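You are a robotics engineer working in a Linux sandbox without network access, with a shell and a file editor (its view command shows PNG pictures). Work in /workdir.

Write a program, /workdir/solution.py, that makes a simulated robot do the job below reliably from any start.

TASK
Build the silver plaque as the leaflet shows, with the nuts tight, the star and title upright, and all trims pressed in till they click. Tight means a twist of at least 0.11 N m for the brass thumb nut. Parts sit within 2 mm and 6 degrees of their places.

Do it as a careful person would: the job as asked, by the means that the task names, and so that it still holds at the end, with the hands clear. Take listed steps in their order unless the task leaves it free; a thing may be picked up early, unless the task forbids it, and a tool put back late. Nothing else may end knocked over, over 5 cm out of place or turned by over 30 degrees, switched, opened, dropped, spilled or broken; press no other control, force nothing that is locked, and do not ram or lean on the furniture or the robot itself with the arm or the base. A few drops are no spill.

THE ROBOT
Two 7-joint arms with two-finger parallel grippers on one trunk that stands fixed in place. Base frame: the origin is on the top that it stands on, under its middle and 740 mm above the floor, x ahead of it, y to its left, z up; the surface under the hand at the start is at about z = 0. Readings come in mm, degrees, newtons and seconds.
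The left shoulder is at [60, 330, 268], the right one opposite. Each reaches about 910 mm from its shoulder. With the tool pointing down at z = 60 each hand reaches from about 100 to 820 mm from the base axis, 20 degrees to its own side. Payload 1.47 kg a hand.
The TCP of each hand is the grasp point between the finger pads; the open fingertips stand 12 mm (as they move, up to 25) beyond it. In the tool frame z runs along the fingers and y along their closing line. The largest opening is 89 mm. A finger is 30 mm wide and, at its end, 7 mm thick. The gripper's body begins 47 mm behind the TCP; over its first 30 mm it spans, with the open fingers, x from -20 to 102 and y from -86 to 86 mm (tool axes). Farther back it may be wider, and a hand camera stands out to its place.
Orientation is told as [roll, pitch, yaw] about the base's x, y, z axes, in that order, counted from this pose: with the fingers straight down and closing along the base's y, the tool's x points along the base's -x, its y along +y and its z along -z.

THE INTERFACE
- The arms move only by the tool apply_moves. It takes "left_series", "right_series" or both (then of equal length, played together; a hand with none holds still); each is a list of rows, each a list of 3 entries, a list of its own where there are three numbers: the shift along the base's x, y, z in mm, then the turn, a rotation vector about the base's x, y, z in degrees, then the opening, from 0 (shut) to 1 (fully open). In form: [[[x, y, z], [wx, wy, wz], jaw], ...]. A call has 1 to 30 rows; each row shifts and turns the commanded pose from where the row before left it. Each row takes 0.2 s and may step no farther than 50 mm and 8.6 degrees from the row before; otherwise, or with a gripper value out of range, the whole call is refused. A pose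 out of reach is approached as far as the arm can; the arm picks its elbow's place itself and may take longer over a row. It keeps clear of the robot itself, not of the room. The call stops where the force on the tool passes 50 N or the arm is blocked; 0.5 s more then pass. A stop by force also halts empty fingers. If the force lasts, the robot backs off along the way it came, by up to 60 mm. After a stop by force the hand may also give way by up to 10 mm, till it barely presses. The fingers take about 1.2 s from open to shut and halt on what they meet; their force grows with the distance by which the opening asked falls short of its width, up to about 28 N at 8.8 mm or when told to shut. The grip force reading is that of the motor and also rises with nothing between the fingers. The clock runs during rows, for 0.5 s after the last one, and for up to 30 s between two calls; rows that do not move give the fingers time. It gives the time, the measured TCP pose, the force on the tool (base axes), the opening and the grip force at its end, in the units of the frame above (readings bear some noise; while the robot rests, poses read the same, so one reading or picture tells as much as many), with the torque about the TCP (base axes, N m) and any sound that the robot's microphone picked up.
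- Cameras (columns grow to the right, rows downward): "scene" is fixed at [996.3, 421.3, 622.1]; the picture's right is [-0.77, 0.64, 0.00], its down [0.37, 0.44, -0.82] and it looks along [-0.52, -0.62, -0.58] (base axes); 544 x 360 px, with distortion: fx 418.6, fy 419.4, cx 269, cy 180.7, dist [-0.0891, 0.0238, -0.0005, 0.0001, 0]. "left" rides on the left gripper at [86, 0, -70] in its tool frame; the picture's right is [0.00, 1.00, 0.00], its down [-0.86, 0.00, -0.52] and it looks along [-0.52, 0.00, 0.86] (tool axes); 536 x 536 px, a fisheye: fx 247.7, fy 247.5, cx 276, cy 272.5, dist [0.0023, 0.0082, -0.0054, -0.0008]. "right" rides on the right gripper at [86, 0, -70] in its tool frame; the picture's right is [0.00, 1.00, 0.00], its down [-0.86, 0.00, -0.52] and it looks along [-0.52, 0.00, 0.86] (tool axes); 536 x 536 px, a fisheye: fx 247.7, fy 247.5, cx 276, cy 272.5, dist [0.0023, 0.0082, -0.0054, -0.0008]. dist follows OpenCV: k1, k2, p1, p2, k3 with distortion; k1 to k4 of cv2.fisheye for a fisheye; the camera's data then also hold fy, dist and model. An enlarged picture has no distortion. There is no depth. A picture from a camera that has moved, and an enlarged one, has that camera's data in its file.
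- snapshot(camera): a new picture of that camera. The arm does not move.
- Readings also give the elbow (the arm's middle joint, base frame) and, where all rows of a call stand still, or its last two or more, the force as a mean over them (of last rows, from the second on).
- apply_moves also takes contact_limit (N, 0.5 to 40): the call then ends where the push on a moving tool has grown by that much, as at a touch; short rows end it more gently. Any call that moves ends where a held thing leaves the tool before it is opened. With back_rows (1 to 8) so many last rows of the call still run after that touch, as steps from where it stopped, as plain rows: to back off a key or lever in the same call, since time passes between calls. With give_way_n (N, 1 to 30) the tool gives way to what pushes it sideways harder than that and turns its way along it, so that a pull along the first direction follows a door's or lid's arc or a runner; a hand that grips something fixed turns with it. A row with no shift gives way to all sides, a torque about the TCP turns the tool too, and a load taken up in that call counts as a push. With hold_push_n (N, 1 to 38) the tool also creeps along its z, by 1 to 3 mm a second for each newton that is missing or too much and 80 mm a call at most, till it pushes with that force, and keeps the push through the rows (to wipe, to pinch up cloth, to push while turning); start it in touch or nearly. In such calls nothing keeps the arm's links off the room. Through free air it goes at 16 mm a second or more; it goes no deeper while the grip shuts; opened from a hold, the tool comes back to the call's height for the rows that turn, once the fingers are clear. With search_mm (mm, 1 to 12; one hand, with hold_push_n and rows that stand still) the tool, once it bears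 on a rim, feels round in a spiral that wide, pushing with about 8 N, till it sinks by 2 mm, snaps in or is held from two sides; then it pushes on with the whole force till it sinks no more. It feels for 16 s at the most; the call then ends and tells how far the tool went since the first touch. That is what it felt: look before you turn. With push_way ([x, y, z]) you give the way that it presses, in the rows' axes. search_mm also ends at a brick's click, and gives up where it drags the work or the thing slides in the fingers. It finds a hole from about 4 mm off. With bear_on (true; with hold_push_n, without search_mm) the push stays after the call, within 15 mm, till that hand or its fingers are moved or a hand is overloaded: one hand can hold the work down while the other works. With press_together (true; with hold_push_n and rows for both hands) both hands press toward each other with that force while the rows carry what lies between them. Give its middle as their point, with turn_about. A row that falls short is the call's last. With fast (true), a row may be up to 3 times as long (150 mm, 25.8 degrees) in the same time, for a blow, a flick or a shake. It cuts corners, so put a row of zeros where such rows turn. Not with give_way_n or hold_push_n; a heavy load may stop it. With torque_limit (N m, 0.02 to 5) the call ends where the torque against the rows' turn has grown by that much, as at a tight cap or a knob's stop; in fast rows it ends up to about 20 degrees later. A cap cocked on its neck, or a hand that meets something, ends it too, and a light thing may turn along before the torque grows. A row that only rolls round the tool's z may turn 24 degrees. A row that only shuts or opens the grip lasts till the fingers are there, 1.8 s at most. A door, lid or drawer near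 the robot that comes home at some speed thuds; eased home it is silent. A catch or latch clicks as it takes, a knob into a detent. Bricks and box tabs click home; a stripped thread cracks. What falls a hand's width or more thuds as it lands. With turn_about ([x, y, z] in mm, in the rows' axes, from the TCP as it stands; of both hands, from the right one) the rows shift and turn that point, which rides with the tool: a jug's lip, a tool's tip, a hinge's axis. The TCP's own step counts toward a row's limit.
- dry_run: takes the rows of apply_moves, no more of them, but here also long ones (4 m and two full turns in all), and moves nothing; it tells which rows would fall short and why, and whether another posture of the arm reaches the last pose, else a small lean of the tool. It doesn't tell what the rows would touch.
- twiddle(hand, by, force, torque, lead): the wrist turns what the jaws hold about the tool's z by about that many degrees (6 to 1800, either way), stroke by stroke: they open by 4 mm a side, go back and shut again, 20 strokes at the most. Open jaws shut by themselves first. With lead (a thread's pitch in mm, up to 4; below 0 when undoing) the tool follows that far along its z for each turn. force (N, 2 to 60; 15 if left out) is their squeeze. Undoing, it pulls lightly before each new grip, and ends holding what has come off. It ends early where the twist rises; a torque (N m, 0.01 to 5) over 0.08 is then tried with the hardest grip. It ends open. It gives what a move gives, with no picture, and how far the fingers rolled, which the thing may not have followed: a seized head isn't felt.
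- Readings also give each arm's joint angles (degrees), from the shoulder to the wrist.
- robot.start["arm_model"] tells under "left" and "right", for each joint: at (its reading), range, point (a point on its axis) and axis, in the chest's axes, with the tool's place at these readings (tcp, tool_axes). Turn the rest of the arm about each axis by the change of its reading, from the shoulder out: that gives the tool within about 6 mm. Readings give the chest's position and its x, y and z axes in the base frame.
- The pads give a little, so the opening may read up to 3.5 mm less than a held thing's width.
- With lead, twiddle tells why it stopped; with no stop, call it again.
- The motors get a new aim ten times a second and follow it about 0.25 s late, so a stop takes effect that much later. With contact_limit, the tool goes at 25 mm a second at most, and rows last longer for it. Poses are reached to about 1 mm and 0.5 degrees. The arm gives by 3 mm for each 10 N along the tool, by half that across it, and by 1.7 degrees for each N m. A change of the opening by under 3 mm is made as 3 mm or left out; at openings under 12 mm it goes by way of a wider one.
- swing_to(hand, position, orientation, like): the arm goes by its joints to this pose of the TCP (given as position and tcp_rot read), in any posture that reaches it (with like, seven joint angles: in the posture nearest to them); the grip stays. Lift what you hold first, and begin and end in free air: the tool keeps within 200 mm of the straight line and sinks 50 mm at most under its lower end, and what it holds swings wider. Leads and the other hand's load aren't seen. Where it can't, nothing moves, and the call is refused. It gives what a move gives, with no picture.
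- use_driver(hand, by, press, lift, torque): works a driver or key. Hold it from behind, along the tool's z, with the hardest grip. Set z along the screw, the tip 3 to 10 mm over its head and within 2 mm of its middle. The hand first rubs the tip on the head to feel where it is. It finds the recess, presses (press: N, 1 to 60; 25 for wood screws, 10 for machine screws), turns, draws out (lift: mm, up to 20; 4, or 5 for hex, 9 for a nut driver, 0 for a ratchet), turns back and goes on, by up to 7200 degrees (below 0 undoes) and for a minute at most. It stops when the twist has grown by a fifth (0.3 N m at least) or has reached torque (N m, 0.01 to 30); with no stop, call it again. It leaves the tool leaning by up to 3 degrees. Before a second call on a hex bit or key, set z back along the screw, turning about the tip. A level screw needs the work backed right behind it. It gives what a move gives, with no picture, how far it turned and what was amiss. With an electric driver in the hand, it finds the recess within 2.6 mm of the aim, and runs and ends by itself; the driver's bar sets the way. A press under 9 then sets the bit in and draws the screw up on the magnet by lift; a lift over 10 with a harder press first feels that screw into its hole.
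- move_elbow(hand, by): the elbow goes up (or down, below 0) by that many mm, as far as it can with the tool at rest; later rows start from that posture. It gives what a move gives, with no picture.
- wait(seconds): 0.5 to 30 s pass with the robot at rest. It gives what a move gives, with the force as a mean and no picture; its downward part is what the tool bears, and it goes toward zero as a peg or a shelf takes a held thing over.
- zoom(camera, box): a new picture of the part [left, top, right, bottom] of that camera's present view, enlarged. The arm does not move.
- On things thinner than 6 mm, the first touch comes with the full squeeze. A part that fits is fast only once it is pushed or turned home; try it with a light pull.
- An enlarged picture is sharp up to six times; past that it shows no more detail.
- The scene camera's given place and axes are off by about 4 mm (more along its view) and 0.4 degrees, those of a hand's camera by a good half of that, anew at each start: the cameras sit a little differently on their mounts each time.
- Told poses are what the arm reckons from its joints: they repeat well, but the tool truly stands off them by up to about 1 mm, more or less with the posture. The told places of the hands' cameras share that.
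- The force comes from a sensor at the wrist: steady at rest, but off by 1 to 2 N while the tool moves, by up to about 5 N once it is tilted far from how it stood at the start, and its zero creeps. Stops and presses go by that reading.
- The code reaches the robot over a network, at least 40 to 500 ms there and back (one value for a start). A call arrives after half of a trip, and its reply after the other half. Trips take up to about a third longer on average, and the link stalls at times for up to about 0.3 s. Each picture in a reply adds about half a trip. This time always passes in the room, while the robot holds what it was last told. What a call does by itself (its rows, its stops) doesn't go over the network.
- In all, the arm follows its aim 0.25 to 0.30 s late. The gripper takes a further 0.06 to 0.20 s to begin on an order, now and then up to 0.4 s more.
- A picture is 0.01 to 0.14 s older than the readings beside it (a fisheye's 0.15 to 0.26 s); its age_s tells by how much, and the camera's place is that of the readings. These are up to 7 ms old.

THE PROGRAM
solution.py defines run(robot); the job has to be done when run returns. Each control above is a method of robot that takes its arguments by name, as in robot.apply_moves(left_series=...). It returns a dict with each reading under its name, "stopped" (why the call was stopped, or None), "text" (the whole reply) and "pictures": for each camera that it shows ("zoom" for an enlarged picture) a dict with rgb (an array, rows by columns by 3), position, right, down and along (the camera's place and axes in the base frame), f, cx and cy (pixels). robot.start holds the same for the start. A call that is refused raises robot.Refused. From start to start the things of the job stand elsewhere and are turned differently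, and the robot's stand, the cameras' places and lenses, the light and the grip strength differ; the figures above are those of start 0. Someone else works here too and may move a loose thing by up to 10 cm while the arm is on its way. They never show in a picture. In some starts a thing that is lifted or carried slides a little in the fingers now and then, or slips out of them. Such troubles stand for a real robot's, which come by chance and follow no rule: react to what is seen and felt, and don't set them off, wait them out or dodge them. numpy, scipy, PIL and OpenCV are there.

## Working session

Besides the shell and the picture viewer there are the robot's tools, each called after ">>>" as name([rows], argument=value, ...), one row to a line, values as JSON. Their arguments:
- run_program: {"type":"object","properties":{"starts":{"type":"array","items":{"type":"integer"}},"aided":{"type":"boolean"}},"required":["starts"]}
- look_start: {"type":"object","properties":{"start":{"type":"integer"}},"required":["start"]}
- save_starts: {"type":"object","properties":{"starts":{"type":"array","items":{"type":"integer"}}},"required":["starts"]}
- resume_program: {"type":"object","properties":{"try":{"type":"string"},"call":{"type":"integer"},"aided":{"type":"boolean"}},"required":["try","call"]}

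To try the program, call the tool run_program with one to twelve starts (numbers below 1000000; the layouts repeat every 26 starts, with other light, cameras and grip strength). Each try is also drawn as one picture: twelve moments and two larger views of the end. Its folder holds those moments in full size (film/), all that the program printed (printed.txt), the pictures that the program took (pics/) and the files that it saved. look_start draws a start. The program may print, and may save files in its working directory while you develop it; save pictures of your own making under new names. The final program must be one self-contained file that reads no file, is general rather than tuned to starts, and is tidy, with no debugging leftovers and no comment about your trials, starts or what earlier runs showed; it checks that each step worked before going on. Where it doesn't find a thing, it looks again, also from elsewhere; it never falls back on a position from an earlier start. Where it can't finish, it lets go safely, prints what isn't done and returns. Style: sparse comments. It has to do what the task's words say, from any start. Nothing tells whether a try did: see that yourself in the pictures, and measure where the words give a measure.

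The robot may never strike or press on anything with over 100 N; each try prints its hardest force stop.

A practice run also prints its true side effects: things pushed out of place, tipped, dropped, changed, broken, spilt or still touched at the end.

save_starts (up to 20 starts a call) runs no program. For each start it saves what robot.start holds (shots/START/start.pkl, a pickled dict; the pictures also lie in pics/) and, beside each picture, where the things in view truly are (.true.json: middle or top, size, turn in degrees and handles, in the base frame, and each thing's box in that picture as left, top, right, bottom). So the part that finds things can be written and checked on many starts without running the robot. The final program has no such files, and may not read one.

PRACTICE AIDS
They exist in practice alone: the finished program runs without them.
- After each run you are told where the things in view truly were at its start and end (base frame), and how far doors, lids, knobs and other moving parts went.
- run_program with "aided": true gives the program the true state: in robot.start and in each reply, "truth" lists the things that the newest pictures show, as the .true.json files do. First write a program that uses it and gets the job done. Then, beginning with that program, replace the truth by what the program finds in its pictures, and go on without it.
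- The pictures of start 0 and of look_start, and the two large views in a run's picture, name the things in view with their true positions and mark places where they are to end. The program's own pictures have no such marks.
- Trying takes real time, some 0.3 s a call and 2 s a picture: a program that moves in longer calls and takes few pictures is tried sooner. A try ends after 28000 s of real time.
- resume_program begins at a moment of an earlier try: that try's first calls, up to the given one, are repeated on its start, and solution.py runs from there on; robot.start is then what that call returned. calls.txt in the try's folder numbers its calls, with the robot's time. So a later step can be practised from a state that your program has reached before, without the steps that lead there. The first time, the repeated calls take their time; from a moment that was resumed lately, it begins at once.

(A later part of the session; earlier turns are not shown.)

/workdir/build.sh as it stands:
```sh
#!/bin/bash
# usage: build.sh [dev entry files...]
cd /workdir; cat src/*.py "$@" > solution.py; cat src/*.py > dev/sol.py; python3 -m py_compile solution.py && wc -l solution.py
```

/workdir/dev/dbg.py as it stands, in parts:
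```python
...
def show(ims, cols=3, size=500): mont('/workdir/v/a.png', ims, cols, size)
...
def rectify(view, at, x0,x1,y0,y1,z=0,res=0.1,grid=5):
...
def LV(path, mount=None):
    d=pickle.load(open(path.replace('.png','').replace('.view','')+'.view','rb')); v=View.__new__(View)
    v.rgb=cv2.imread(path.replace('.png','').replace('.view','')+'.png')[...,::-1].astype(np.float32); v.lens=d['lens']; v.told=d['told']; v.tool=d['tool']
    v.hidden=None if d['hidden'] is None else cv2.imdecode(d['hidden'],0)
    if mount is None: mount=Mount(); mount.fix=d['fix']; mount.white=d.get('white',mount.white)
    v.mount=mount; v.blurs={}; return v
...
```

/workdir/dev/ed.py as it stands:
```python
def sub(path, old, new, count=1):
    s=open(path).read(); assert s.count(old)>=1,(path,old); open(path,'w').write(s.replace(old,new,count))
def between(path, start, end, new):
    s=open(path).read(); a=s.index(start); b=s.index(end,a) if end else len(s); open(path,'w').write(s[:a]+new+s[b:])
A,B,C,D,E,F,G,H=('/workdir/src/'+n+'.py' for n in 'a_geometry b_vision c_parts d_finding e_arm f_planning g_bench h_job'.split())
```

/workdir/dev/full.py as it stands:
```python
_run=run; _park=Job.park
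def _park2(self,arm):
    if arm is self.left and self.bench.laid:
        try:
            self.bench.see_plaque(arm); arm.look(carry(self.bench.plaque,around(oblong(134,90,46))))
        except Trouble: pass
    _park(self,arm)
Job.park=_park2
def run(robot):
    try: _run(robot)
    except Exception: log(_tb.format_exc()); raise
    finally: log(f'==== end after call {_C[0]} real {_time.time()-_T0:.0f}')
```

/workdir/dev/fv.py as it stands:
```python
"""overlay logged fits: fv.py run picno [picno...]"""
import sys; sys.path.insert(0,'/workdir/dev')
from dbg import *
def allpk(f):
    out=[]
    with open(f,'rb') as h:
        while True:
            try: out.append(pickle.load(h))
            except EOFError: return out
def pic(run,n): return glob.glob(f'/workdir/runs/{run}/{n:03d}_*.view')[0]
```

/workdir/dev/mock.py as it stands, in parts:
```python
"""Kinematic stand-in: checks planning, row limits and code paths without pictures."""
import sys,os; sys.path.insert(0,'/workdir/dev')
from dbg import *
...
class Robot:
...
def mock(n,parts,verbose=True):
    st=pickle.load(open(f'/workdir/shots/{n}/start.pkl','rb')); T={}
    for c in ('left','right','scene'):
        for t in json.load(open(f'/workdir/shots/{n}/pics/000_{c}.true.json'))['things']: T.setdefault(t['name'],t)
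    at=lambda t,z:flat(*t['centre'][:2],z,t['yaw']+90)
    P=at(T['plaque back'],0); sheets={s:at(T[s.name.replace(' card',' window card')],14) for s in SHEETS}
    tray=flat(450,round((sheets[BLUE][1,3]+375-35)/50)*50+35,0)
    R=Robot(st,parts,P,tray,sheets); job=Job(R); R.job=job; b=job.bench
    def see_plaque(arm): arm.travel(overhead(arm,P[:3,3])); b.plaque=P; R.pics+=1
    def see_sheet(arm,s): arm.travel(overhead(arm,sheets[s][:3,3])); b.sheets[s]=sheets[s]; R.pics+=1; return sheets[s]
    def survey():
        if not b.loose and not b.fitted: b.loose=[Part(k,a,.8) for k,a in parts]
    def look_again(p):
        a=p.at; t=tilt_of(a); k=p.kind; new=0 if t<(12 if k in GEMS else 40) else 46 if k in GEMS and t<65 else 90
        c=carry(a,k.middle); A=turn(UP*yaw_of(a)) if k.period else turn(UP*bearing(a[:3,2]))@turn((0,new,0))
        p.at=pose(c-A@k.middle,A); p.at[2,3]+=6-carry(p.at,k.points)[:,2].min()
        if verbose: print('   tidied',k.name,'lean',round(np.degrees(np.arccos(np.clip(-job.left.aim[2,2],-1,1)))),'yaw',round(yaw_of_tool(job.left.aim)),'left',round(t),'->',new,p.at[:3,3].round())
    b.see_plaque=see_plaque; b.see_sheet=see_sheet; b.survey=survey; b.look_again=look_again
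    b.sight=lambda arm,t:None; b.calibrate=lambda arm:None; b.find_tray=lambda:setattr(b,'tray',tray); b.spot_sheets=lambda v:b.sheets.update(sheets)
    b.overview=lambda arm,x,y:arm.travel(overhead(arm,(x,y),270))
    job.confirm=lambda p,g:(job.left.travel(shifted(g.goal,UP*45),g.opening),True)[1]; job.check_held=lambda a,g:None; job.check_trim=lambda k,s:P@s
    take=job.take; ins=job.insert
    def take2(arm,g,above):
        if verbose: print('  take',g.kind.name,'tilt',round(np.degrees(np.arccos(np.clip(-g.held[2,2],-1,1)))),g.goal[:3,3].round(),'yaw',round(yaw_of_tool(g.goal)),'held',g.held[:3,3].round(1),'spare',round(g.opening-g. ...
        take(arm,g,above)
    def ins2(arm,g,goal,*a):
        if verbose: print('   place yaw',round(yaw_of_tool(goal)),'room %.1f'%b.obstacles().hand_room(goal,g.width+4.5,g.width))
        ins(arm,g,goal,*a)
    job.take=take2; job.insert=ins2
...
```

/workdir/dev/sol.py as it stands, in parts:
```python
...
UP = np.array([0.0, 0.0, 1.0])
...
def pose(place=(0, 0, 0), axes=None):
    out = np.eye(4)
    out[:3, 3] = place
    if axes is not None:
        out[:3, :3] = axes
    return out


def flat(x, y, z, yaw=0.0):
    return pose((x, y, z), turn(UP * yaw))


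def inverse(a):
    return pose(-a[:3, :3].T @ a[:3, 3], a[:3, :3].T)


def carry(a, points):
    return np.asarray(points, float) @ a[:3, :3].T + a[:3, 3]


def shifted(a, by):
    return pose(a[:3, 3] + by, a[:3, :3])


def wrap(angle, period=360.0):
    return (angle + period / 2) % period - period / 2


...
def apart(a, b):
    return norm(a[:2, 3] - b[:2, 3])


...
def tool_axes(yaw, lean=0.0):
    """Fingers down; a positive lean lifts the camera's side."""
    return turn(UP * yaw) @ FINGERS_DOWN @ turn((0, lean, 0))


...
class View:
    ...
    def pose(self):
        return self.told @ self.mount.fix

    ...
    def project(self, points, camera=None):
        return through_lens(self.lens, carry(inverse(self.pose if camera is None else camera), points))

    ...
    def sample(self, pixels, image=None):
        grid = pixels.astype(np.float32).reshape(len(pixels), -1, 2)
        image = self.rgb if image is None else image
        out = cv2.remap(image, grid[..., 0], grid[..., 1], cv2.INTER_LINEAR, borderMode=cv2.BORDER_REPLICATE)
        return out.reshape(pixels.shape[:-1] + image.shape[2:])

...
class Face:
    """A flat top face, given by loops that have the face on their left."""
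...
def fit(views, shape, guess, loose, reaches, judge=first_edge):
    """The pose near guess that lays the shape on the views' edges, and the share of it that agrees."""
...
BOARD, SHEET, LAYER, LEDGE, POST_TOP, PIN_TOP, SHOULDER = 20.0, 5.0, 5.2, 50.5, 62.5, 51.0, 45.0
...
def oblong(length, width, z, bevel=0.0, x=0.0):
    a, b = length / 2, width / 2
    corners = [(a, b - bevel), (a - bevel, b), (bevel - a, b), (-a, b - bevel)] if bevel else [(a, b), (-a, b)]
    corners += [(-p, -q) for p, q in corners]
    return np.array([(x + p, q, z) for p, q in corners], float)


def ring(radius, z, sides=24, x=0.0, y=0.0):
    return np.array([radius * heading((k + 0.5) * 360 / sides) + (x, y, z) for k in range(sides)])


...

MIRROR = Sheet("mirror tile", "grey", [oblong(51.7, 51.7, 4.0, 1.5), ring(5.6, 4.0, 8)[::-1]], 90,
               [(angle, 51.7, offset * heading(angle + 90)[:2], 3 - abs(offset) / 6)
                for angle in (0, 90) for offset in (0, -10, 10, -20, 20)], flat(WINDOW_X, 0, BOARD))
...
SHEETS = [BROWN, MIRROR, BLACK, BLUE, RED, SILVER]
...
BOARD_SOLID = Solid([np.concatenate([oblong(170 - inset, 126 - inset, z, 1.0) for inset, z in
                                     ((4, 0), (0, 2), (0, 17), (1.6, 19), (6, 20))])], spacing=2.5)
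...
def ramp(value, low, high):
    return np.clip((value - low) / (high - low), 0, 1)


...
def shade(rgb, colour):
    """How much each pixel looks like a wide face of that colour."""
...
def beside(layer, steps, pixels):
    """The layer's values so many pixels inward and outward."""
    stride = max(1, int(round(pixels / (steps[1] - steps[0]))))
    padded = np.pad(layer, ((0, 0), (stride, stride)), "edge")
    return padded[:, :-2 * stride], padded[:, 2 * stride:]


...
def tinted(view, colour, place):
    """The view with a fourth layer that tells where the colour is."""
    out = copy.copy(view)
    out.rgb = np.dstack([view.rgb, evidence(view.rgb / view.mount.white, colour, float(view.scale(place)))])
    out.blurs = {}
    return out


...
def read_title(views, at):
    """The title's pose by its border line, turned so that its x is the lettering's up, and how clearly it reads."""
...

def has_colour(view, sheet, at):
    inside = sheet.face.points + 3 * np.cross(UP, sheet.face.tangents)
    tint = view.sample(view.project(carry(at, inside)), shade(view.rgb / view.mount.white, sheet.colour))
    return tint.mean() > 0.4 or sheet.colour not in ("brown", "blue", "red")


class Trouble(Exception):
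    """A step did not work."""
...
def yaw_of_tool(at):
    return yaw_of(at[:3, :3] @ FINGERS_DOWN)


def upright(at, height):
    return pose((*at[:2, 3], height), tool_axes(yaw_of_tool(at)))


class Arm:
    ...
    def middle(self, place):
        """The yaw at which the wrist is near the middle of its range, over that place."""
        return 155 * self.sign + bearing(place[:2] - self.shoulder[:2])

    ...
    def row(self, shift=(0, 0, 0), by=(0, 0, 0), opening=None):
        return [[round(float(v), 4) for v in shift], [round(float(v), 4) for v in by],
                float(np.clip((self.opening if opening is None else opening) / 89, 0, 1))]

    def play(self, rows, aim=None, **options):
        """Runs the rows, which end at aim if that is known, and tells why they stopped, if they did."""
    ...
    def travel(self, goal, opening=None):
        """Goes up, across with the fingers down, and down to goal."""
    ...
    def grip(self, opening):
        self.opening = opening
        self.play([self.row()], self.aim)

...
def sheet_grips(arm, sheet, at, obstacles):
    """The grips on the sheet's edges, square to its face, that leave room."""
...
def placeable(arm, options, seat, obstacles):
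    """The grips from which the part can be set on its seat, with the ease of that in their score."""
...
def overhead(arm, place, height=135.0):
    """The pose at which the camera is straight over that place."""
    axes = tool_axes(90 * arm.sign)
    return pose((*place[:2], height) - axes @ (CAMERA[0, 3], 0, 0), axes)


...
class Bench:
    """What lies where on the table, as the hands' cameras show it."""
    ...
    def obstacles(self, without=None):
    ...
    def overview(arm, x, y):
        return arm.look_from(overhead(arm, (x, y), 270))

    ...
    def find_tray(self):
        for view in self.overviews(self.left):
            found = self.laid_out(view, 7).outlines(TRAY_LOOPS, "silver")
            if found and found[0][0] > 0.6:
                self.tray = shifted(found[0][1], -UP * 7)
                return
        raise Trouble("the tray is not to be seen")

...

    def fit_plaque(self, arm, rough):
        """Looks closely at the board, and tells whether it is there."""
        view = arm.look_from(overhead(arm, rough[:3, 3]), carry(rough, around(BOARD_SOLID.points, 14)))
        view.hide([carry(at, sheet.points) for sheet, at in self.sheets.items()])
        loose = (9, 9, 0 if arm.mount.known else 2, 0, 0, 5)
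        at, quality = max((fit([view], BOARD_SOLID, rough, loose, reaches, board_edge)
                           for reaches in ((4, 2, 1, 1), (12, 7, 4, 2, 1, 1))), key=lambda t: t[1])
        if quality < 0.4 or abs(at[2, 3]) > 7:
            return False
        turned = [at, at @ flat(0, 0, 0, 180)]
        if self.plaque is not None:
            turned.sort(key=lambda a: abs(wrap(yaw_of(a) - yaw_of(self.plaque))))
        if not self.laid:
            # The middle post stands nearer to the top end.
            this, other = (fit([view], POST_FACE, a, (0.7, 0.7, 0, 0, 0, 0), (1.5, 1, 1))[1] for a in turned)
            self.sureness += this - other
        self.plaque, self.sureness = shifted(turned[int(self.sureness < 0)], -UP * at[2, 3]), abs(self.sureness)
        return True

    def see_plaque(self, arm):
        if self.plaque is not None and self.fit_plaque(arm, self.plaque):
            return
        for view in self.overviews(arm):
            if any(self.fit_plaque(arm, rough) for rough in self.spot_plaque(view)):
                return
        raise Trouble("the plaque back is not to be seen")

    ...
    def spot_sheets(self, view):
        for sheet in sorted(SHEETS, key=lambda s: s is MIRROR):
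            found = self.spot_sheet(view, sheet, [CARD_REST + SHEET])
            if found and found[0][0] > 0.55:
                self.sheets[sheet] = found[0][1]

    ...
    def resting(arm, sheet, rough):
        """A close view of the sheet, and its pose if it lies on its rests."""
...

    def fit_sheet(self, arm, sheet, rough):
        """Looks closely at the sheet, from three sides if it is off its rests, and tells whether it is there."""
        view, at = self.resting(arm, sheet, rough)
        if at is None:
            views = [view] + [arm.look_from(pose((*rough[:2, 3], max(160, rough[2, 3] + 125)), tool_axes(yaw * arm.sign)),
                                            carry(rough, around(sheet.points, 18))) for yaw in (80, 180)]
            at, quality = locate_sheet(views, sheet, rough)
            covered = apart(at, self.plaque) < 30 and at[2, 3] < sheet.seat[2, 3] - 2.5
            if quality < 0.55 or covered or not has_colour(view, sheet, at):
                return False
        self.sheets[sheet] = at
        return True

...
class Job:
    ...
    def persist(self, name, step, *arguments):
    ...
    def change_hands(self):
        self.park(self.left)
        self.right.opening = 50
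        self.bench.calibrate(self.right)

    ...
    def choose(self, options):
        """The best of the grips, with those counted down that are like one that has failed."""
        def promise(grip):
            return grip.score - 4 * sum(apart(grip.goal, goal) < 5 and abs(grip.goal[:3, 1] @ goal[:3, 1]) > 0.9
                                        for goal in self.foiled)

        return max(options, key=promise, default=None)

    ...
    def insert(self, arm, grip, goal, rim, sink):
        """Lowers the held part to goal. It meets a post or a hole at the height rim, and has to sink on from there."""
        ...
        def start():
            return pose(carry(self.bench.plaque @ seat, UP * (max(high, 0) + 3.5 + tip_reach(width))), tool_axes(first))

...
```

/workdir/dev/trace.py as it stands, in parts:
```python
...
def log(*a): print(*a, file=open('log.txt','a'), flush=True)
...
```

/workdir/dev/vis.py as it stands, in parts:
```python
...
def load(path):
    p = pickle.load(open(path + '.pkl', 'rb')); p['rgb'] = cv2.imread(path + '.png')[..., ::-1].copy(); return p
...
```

```bash
cd /workdir && ls -d runs/013* | sed 's/.*start//' | tr '\n' ' '; python3 dev/mock.py 9 | cut -c1-170 | head -40
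```

```text
12 17 2 23 5 9   take blue gem tilt 180 [446. 151.  27.] yaw -165 held [-11.    0.   15.3] spare 5 score -10.1   tidied blue gem lean 65 yaw 124 left 115 -> 90 [487. 205.  13.]
  take blue gem tilt 90 [493. 195.  34.] yaw 124 held [-11.6   0.   20.9] spare 9 score 1.0   tidied blue gem lean 44 yaw 124 left 46 -> 46 [503. 203.  11.]
  take blue gem tilt 46 [508. 195.  36.] yaw 124 held [-10.    0.   24.8] spare 9 score 6.7   tidied blue gem lean 46 yaw 124 left 0 -> 0 [520. 200.  10.]
  take blue gem tilt 180 [420. 202.  37.] yaw 150 held [-11.    0.   19.6] spare 9 score -13.4   tidied blue gem lean 65 yaw 124 left 115 -> 90 [487. 222.  13.]
  take blue gem tilt 90 [493. 212.  34.] yaw 124 held [-11.6   0.   20.9] spare 9 score -0.3   tidied blue gem lean 44 yaw 124 left 46 -> 46 [488. 220.  11.]
  take blue gem tilt 46 [493. 212.  36.] yaw 124 held [-10.   -0.   24.8] spare 9 score 5.5   tidied blue gem lean 46 yaw 124 left 0 -> 0 [490. 217.  10.]
  take nut tilt 26 [335. 206.  31.] yaw 171 held [14.1  0.  27.3] spare 9 score 6.3   tidied nut lean 26 yaw 165 left 0 -> 0 [385. 336.   6.]
  take brown card tilt 0 [ 429. -205.   36.] yaw -90 held [ -0.  -37.6  21.9] spare 8 score 11.8   place yaw -87 room 4.7
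  take mirror tile tilt 0 [549. -91.  37.] yaw -90 held [ 0.   0.  23.1] spare 8 score 11.8   place yaw -87 room -20.2
  take black card tilt 0 [ 584. -319.   35.] yaw -90 held [ -0. -35.  21.] spare 8 score 10.5   place yaw -87 room 2.7
  take blue card tilt 0 [428. -91.  35.] yaw -90 held [ -0.  -36.5  21.5] spare 8 score 11.8   place yaw -87 room 5.2
  take red card tilt 0 [ 587. -205.   36.] yaw -90 held [ -0. -38.  22.] spare 8 score 11.8   place yaw -87 room 5.5
  take silver card tilt 0 [ 431. -319.   37.] yaw -90 held [ -0.  -39.8  22.6] spare 8 score 11.8   place yaw -87 room 5.1
  take collar tilt 0 [533. 314.  33.] yaw 150 held [ 0.   0.  26.8] spare 9 score 12.4   place yaw 93 room 4.9
  take collar tilt 0 [540. 231.  33.] yaw 150 held [ 0.   0.  26.8] spare 9 score 12.4   place yaw 93 room 4.9
  take collar tilt 0 [596. 361.  33.] yaw 165 held [ 0.   0.  26.8] spare 9 score 12.4   place yaw 90 room 4.9
  take collar tilt 0 [403. 221.  33.] yaw 120 held [ 0.   0.  26.8] spare 9 score 12.4   place yaw 93 room 4.9
  take nut tilt 0 [388. 186.  35.] yaw 135 held [ 0.  0. 28.] spare 9 score 12.4   place yaw -156 room 6.1
  take nut tilt 0 [337. 343.  29.] yaw -180 held [ 5.  0. 28.] spare 9 score 10.5   place yaw -153 room 5.7
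  take nut tilt 0 [534. 158.  29.] yaw 90 held [-5.  0. 28.] spare 9 score 10.0   place yaw -141 room 5.7
  take nut tilt 0 [385. 336.  34.] yaw 158 held [ 0.  0. 28.] spare 9 score 12.4   place yaw -147 room 5.9
  take title tilt 1 [493. 394.  38.] yaw 51 held [-0.1  0.  26.6] spare 9 score 11.9   place yaw 93 room 7.5
  take red gem tilt 0 [586. 274.  37.] yaw 150 held [ 7.   0.  26.5] spare 9 score 11.8   place yaw -177 room 4.5
  take blue gem tilt 0 [528. 194.  37.] yaw 146 held [-10.    0.   26.5] spare 9 score 10.4   place yaw 45 room 2.7
  take blue gem tilt 0 [482. 223.  37.] yaw 141 held [10.   0.  26.5] spare 9 score 10.5   place yaw 138 room 2.8
  take star tilt 0 [393. 286.  33.] yaw 146 held [ 0.   2.1 26.8] spare 9 score 12.4   place yaw 57 room 4.1
layout 9 robot s 908 calls 426 cpu 37
```

```bash
cd /workdir && cat > /tmp/t3.py <<'E'
import sys; sys.path.insert(0,'/workdir/dev')
from fv import *
import mock
from collections import Counter
class FakeArm:
    def __init__(s,v): s.v=v; s.mount=v.mount; s.mount.known=bool(abs(v.mount.fix[:3,3]).sum()>0)
    def look_from(s,*a): return s.v
    sign=1
for run in ('019_start27','019_start34','019_start38','019_start32'):
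    F=allpk(f'/workdir/runs/{run}/fits.pkl'); out=[]; sh=[]; seen=set()
    for n,w,g,at,q in F:
        if n in seen: continue
        if w.startswith('fit_plaque') and abs(g[2,3])<1e-6:
            seen.add(n); v=LV(pic(run,n)); known=abs(v.mount.fix[:3,3]).sum()>0
            a,q2=max((fit([v],BOARD_SOLID,g,(9,9,0 if known else 2,0,0,5),r,board_edge) for r in ((4,2,1,1),(12,7,4,2,1,1))),key=lambda t:t[1])
            out.append(f'{q:.2f}>{q2:.2f}'+(f'({apart(a,at):.1f})' if apart(a,at)>0.4 else ''))
        if w.startswith('fit_sheet'):
            seen.add(n); v=LV(pic(run,n))
            for s in SHEETS:
                r=Bench.resting(FakeArm(v),s,g)[1]
                if r is not None: 
                    a,q2=fit([v],s.face,r,(1,1,2,0,0,1),(2,1,1)); sh.append(f'{n}:{s.name[:5]} z{a[2,3]:.1f} q{q2:.2f}')
    print(run,' '.join(out)); print('   ',sh)
for run in ('019_start28','019_start29','019_start34'):
    n,w,g,at,q=[f for f in allpk(f'/workdir/runs/{run}/fits.pkl') if f[1].startswith('check_trim')][0]; v=tinted(LV(pic(run,n)),'gold',at[:3,3])
    for a in (at,at@flat(0,0,0,180)):
        r,c=read_title([v],a); print(run,round(r[:3,0]@at[:3,0],2),round(c,2),end=' | ')
print()
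st=pickle.load(open('/workdir/shots/0/start.pkl','rb')); C=Counter()
for n in range(26):
    T={}
    for c in ('left','right','scene'):
        for t in json.load(open(f'/workdir/shots/{n}/pics/000_{c}.true.json'))['things']: T.setdefault(t['name'],t)
    at=lambda t,z:flat(*t['centre'][:2],z,t['yaw']+90)
    job=Job(mock.Robot(st,[],None,None,None)); b=job.bench; b.tray=flat(450,300,0)
    for flip in (0,180):
        b.plaque=at(T['plaque back'],0)@flat(0,0,0,flip); b.sheets={s:at(T[s.name.replace(' card',' window card')],14) for s in SHEETS}; b.laid=[]
        for s in SHEETS:
            o=b.obstacles(s); g=job.choose(placeable(job.right,sheet_grips(job.right,s,b.sheets[s],o),b.plaque@s.seat,o))
            C[(flip,s.name[:5],None if g is None else (round(g.width),round(yaw_of_tool(g.goal)/90)*90))]+=1; del b.sheets[s]; b.laid.append(s)
print(sorted(C.items(),key=str))
E
python3 /tmp/t3.py
```

```text
019_start27 0.95>0.95 0.94>0.94 0.86>0.76 0.87>0.68 0.88>0.78 0.87>0.72 0.87>0.71 0.72>0.73(9.7) 0.68>0.67(6.1) 0.21>0.06(3.7) 0.21>0.07(0.8) 0.24>0.08(1.1) 0.64>0.81(5.7) 0.51>0.41(9.9) 0.65>0.77(9.3) 0.46>0.43(8.5) 0.29>0.17 0.21>0.07(1.9) 0.70>0.85(9.6) 0.71>0.86(9.5) 0.21>0.06(3.7) 0.21>0.07(1.8) 0.23>0.08(2.8) 0.66>0.71(5.6) 0.50>0.45(9.9) 0.70>0.89(9.2) 0.87>0.86
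    ['5:black z14.5 q0.83', '5:blue  z14.6 q0.99', '5:silve z14.6 q0.69', '59:brown z13.9 q0.95', '59:black z13.8 q0.75', '65:brown z14.1 q0.98', '65:black z14.1 q0.78', '68:mirro z13.0 q0.82', '71:black z13.3 q0.88', '74:black z13.8 q0.82', '74:blue  z13.8 q0.96', '77:black z13.6 q0.75', '77:red c z13.5 q0.94', '80:silve z14.1 q0.93', '98:silve z14.7 q0.91']
019_start34 0.94>0.94 0.95>0.60 0.89>0.85 0.89>0.80 0.88>0.87 0.89>0.88 0.87>0.87 0.87>0.85 0.91>0.56 0.93>0.92 0.93>0.58 0.93>0.52(0.6) 0.93>0.67 0.93>0.72 0.91>0.69 0.89>0.88 0.89>0.56(0.5) 0.88>0.55(0.5) 0.85>0.57 0.84>0.74 0.82>0.59 0.82>0.64 0.82>0.54 0.81>0.55 0.83>0.60 0.82>0.52 0.82>0.52 0.82>0.57 0.82>0.48(0.5) 0.81>0.61 0.82>0.51 0.82>0.52
    ['5:black z9.8 q0.83', '5:blue  z9.8 q0.99', '5:silve z9.9 q0.69', '63:brown z9.2 q0.98', '63:black z9.2 q0.77', '69:brown z13.9 q0.99', '69:black z13.8 q0.78', '69:silve z13.8 q0.68', '72:mirro z13.4 q0.82', '75:black z13.8 q0.88', '75:silve z13.9 q0.68', '78:black z13.8 q0.81', '78:blue  z13.8 q0.97', '78:silve z13.8 q0.69', '81:black z13.9 q0.79', '81:red c z13.9 q0.96', '81:silve z13.9 q0.68', '84:silve z14.1 q0.92']
019_start38 0.24>0.24(2.4) 0.27>0.27(1.6) 0.95>0.95 0.95>0.85 0.91>0.76 0.85>0.85
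    ['13:black z16.5 q0.78', '13:blue  z16.5 q0.99', '79:brown z13.3 q0.99', '79:black z13.2 q0.76', '85:brown z13.9 q0.98', '85:black z13.9 q0.77', '90:mirro z13.2 q0.83']
019_start32 0.94>0.94 0.95>0.61 0.89>0.83 0.72>0.71
    ['5:black z13.1 q0.82', '5:blue  z13.1 q0.99', '5:silve z13.2 q0.70', '63:brown z12.3 q0.98', '63:black z12.3 q0.77', '63:silve z12.3 q0.68', '69:brown z14.1 q0.98', '69:black z14.1 q0.76', '69:silve z14.1 q0.69']
019_start28 1.0 0.7 | 019_start28 1.0 0.7 | 019_start29 1.0 0.7 | 019_start29 1.0 0.7 | 019_start34 1.0 0.48 | 019_start34 1.0 0.48 | 
[((0, 'black', (64, -90)), 23), ((0, 'black', (64, 90)), 3), ((0, 'blue ', (61, -90)), 23), ((0, 'blue ', (61, 90)), 3), ((0, 'brown', (59, -90)), 23), ((0, 'brown', (59, 90)), 3), ((0, 'mirro', (52, -180)), 12), ((0, 'mirro', (52, -90)), 14), ((0, 'red c', (58, -90)), 23), ((0, 'red c', (58, 90)), 3), ((0, 'silve', (54, -90)), 23), ((0, 'silve', (54, 90)), 3), ((180, 'black', (64, -90)), 3), ((180, 'black', (64, 90)), 23), ((180, 'blue ', (61, -90)), 3), ((180, 'blue ', (61, 90)), 23), ((180, 'brown', (59, -90)), 3), ((180, 'brown', (59, 90)), 23), ((180, 'mirro', (52, -180)), 12), ((180, 'mirro', (52, -90)), 14), ((180, 'red c', (58, -90)), 3), ((180, 'red c', (58, 90)), 23), ((180, 'silve', (54, -90)), 3), ((180, 'silve', (54, 90)), 23)]
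```

```bash
cd /workdir && cat > /tmp/t4.py <<'E'
import sys; sys.path.insert(0,'/workdir/dev')
from fv import *
def old_edge(profile, steps):
    greenness = 200 * (profile[..., 1] - profile[..., 0]) / (profile.mean(-1) + 20)
    change = np.maximum(np.gradient(greenness, axis=1), 0)
    return change, change
def e2(profile, steps):
    greenness = 200 * (profile[..., 1] - profile[..., 0]) / (profile.mean(-1) + 20)
    change = np.maximum(np.gradient(greenness, axis=1), 0)
    return change, change * ramp(beside(greenness, steps, 6)[1], -5, 15)
ims=[]
for run in ('019_start27','019_start34','019_start28'):
    F=allpk(f'/workdir/runs/{run}/fits.pkl'); out=[]; seen=set()
    for n,w,g,at,q in F:
        if w.startswith('fit_plaque') and abs(g[2,3])<1e-6 and n not in seen and len(out)<11:
            seen.add(n); v=LV(pic(run,n)); R=[fit([v],BOARD_SOLID,g,(9,9,z,0,0,5),(12,7,4,2,1,1),j) for z,j in ((0,old_edge),(2,board_edge),(2,e2))]
            out.append(f'[{R[0][1]:.2f} {R[1][1]:.2f} {R[2][1]:.2f} z{R[2][0][2,3]:.1f}]')
    print(run,' '.join(out))
for run,n in (('019_start34',72),('019_start27',68),('019_start38',90)):
    g=[f for f in allpk(f'/workdir/runs/{run}/fits.pkl') if f[0]==n][0][3]; v=LV(pic(run,n))
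    ims.append(rectify(v,g,-30,30,-30,30,4,0.15,5))
show(ims,3,400)
E
python3 /tmp/t4.py
```

```text
019_start27 [0.85 0.95 0.95 z0.5] [0.94 0.94 0.94 z0.0] [0.76 0.86 0.86 z-0.5] [0.68 0.87 0.87 z-0.8] [0.78 0.88 0.88 z-0.5] [0.72 0.87 0.87 z-0.6] [0.71 0.87 0.87 z-0.7] [0.73 0.87 0.87 z-0.6] [0.67 0.87 0.87 z-0.8] [0.21 0.06 0.18 z-0.8] [0.21 0.07 0.18 z1.7]
019_start34 [0.49 0.94 0.94 z-4.5] [0.60 0.95 0.95 z-0.9] [0.85 0.89 0.89 z-0.3] [0.80 0.89 0.89 z-0.5] [0.87 0.88 0.88 z0.2] [0.88 0.89 0.89 z0.1] [0.87 0.87 0.87 z-0.1] [0.85 0.87 0.87 z-0.2] [0.56 0.91 0.91 z-1.0] [0.92 0.93 0.93 z-0.1] [0.58 0.93 0.93 z-1.0]
019_start28 [0.48 0.94 0.94 z2.3] [0.67 0.95 0.95 z-0.7] [0.88 0.89 0.89 z-0.2] [0.86 0.89 0.89 z-0.3] [0.88 0.90 0.90 z-0.2] [0.81 0.89 0.89 z-0.4] [0.88 0.89 0.89 z-0.2] [0.85 0.90 0.90 z-0.3] [0.79 0.96 0.96 z-0.5] [0.82 0.97 0.97 z-0.5] [0.83 0.95 0.95 z-0.4]
```

View /workdir/v/a.png

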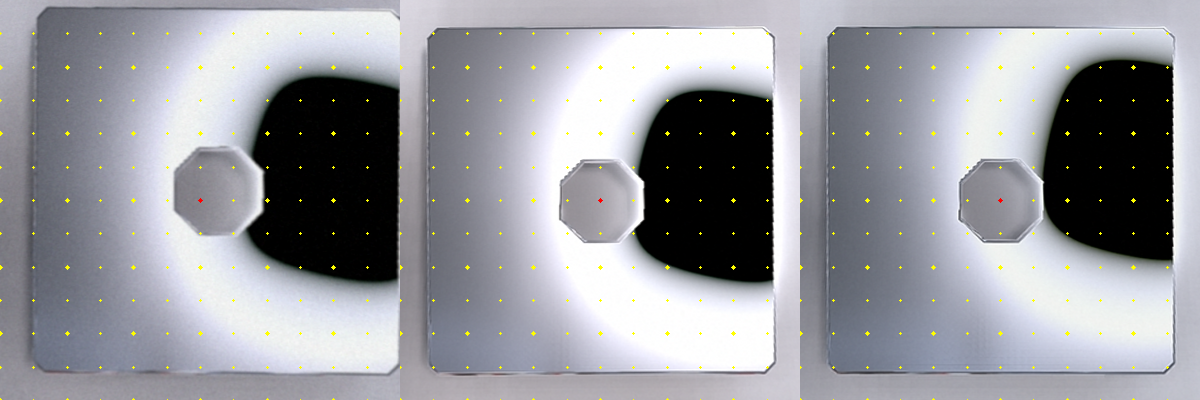

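```bash
cd /workdir && python3 - <<'EE'
import sys; sys.path.insert(0,'dev')
from ed import *
sub(C,'ring(5.6, 4.0, 8)','ring(6.8, 4.0, 8)')
sub(G,'''        loose = (9, 9, 0 if arm.mount.known else 2, 0, 0, 5)
        at, quality = max((fit([view], BOARD_SOLID, rough, loose, reaches, board_edge)''','''        at, quality = max((fit([view], BOARD_SOLID, rough, (9, 9, 1, 0, 0, 5), reaches, board_edge)''')
sub(G,'if quality < 0.4 or abs(at[2, 3]) > 7:','if quality < 0.45 or abs(at[2, 3]) > 3.5:')
between(D,'def has_colour',None,'''def is_sheet(view, sheet, at):
    """Whether what lies there has this sheet's colour and window."""
    inside = sheet.face.points + 3 * np.cross(UP, sheet.face.tangents)
    colour = sheet.colour if sheet.colour in ("brown", "blue", "red") else "grey"
    tint = view.sample(view.project(carry(at, inside)), shade(view.rgb / view.mount.white, colour)).mean()
    window = fit([view], Face(sheet.loops[1:], 1.0), at, (0.2, 0.2, 0, 0, 0, 0), (1.5,))[1]
    return window > 0.3 and (tint > 0.4 or sheet is MIRROR)
''')
sub(G,'has_colour(','is_sheet(',2)
sub(G,'''        """Looks closely at the board, and tells whether it is there."""
''','''        """Looks closely at the board, and tells whether it is there."""
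''')
EE
./build.sh dev/trace.py dev/full.py; cat > /tmp/t3.py <<'E'
import sys; sys.path.insert(0,'/workdir/dev')
from fv import *
from collections import defaultdict
R=defaultdict(list)
for run in sorted(glob.glob('/workdir/runs/019_start*')):
    run=run.split('/')[-1]; F=allpk(f'/workdir/runs/{run}/fits.pkl'); seen=set()
    for n,w,g,at,q in F:
        if w.startswith('fit_sheet') and n not in seen and q>0.7:
            seen.add(n); v=LV(pic(run,n)); T=[]
            for s in SHEETS:
                a,q2=fit([v],s.face,at,(2,2,2,0,0,1),(3,2,1,1)); 
                if q2<0.55: continue
                inside = s.face.points + 3 * np.cross(UP, s.face.tangents)
                colour = s.colour if s.colour in ("brown", "blue", "red") else "grey"
                tint = v.sample(v.project(carry(a, inside)), shade(v.rgb / v.mount.white, colour)).mean()
                T.append((q2,s.name[:5],tint,fit([v], Face(s.loops[1:], 1.0), a, (0.2, 0.2, 0, 0, 0, 0), (1.5,))[1]))
            T.sort(reverse=True)
            for t in T: R[(T[0][1],t[1])].append((t[0],t[2],t[3]))
for k,v in sorted(R.items()):
    v=np.array(v); print(k,len(v),'min q,tint,win',v.min(0),'max',v.max(0))
E
python3 /tmp/t3.py
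```

```text
1955 solution.py
('black', 'black') 9 min q,tint,win [0.86 1.   0.53] max [0.88 1.   0.59]
('black', 'blue ') 9 min q,tint,win [0.71 0.   0.05] max [0.73 0.   0.13]
('black', 'brown') 9 min q,tint,win [0.67 0.   0.05] max [0.7  0.   0.12]
('black', 'red c') 9 min q,tint,win [0.69 0.   0.05] max [0.71 0.   0.12]
('black', 'silve') 9 min q,tint,win [0.66 1.   0.05] max [0.69 1.   0.12]
('blue ', 'black') 16 min q,tint,win [0.65 0.03 0.2 ] max [0.83 0.26 0.47]
('blue ', 'blue ') 16 min q,tint,win [0.72 0.75 0.51] max [0.99 1.   0.99]
('blue ', 'brown') 16 min q,tint,win [0.62 0.   0.05] max [0.7  0.   0.28]
('blue ', 'red c') 16 min q,tint,win [0.63 0.   0.05] max [0.72 0.   0.3 ]
('blue ', 'silve') 16 min q,tint,win [0.62 0.   0.06] max [0.69 0.16 0.3 ]
('brown', 'black') 17 min q,tint,win [0.75 0.12 0.17] max [0.8  0.2  0.38]
('brown', 'blue ') 17 min q,tint,win [0.75 0.   0.27] max [0.83 0.01 0.69]
('brown', 'brown') 17 min q,tint,win [0.95 1.   0.93] max [0.99 1.   0.98]
('brown', 'red c') 17 min q,tint,win [0.71 0.   0.14] max [0.74 0.   0.32]
('brown', 'silve') 17 min q,tint,win [0.65 0.   0.06] max [0.69 0.   0.13]
('mirro', 'mirro') 10 min q,tint,win [0.87 0.73 0.58] max [0.91 1.   0.89]
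('red c', 'black') 4 min q,tint,win [0.75 0.2  0.18] max [0.79 0.2  0.29]
('red c', 'blue ') 4 min q,tint,win [0.78 0.   0.6 ] max [0.82 0.   0.67]
('red c', 'brown') 4 min q,tint,win [0.78 0.   0.57] max [0.8  0.   0.64]
('red c', 'red c') 4 min q,tint,win [0.94 1.   0.84] max [0.97 1.   0.89]
('red c', 'silve') 4 min q,tint,win [0.67 0.   0.05] max [0.69 0.   0.11]
('silve', 'black') 5 min q,tint,win [0.68 0.93 0.28] max [0.72 0.93 0.34]
('silve', 'blue ') 5 min q,tint,win [0.65 0.   0.09] max [0.69 0.   0.2 ]
('silve', 'brown') 5 min q,tint,win [0.75 0.09 0.5 ] max [0.78 0.12 0.57]
('silve', 'red c') 5 min q,tint,win [0.67 0.   0.4 ] max [0.7  0.   0.51]
('silve', 'silve') 5 min q,tint,win [0.91 1.   0.97] max [0.94 1.   0.99]
```

```bash
cd /workdir && sed -i 's/return window > 0.3 and/return window > 0.4 and/' src/d_finding.py && cat > /tmp/t5.py <<'E'
import sys; sys.path.insert(0,'/workdir/dev')
from fv import *
for run,n in (('019_start34',75),('019_start27',71)):
    at=[f for f in allpk(f'/workdir/runs/{run}/fits.pkl') if f[0]==n][0][3]; v=LV(pic(run,n))
    print([(w,round(fit([v],Face([oblong(w,w,5,w/10,19)[::-1]],1.0),at,(.2,.2,0,0,0,0),(1.5,))[1],2)) for w in (42.5,43,43.5,44,44.5,45,45.5)])
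E
python3 /tmp/t5.py; cat > dev/drop.py <<'E'
def run(robot):
    job=Job(robot); b=job.bench; R=job.right; L=job.left
    rng=np.random.default_rng(int(abs(robot.start['pictures']['scene']['position'][0])*10)); dropped=set()
    def ready():
        b.spot_sheets(b.overview(R,470,-300)); b.find_tray(); job.change_hands(); b.see_plaque(R)
    job.persist('ready',ready)
    see=b.see_plaque
    def see2(arm):
        g=arm.load
        if g and g.kind not in dropped:
            dropped.add(g.kind); u=rng.uniform(0.4,2.0)
            A=upright(arm.aim,112); B_=overhead(arm,b.plaque[:3,3]); C_=shifted(b.plaque@g.kind.seat@inverse(g.held),UP*(POST_TOP+40-g.kind.seat[2,3]))
            a,c,t=(A,B_,u) if u<1 else (B_,C_,u-1)
            ys=[arm.middle(p[:3,3])+wrap(yaw_of_tool(p)-arm.middle(p[:3,3])) for p in (a,c)]
            arm.travel(pose(a[:3,3]+t*(c[:3,3]-a[:3,3]),tool_axes(ys[0]+t*(ys[1]-ys[0]))))
            arm.load=None; arm.grip(arm.gap+4); arm.play([arm.row()]*4,arm.aim); log('   DROP',g.kind.name,'u %.2f'%u,arm.at[:3,3])
            raise Trouble('dropped on purpose')
        see(arm)
    b.see_plaque=see2
    for s in SHEETS:
        if not job.persist(s.name,job.lay,s): print('FAILED',s.name); break
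    R.look_from(overhead(R,b.plaque[:3,3],200)); log(f'==== end after call {_C[0]} real {_time.time()-_T0:.0f}')
E
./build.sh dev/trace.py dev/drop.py
```

```text
[(42.5, 0.53), (43, 0.84), (43.5, 0.87), (44, 0.56), (44.5, 0.48), (45, 0.54), (45.5, 0.4)]
[(42.5, 0.52), (43, 0.81), (43.5, 0.87), (44, 0.59), (44.5, 0.51), (45, 0.48), (45.5, 0.14)]
1965 solution.py
```

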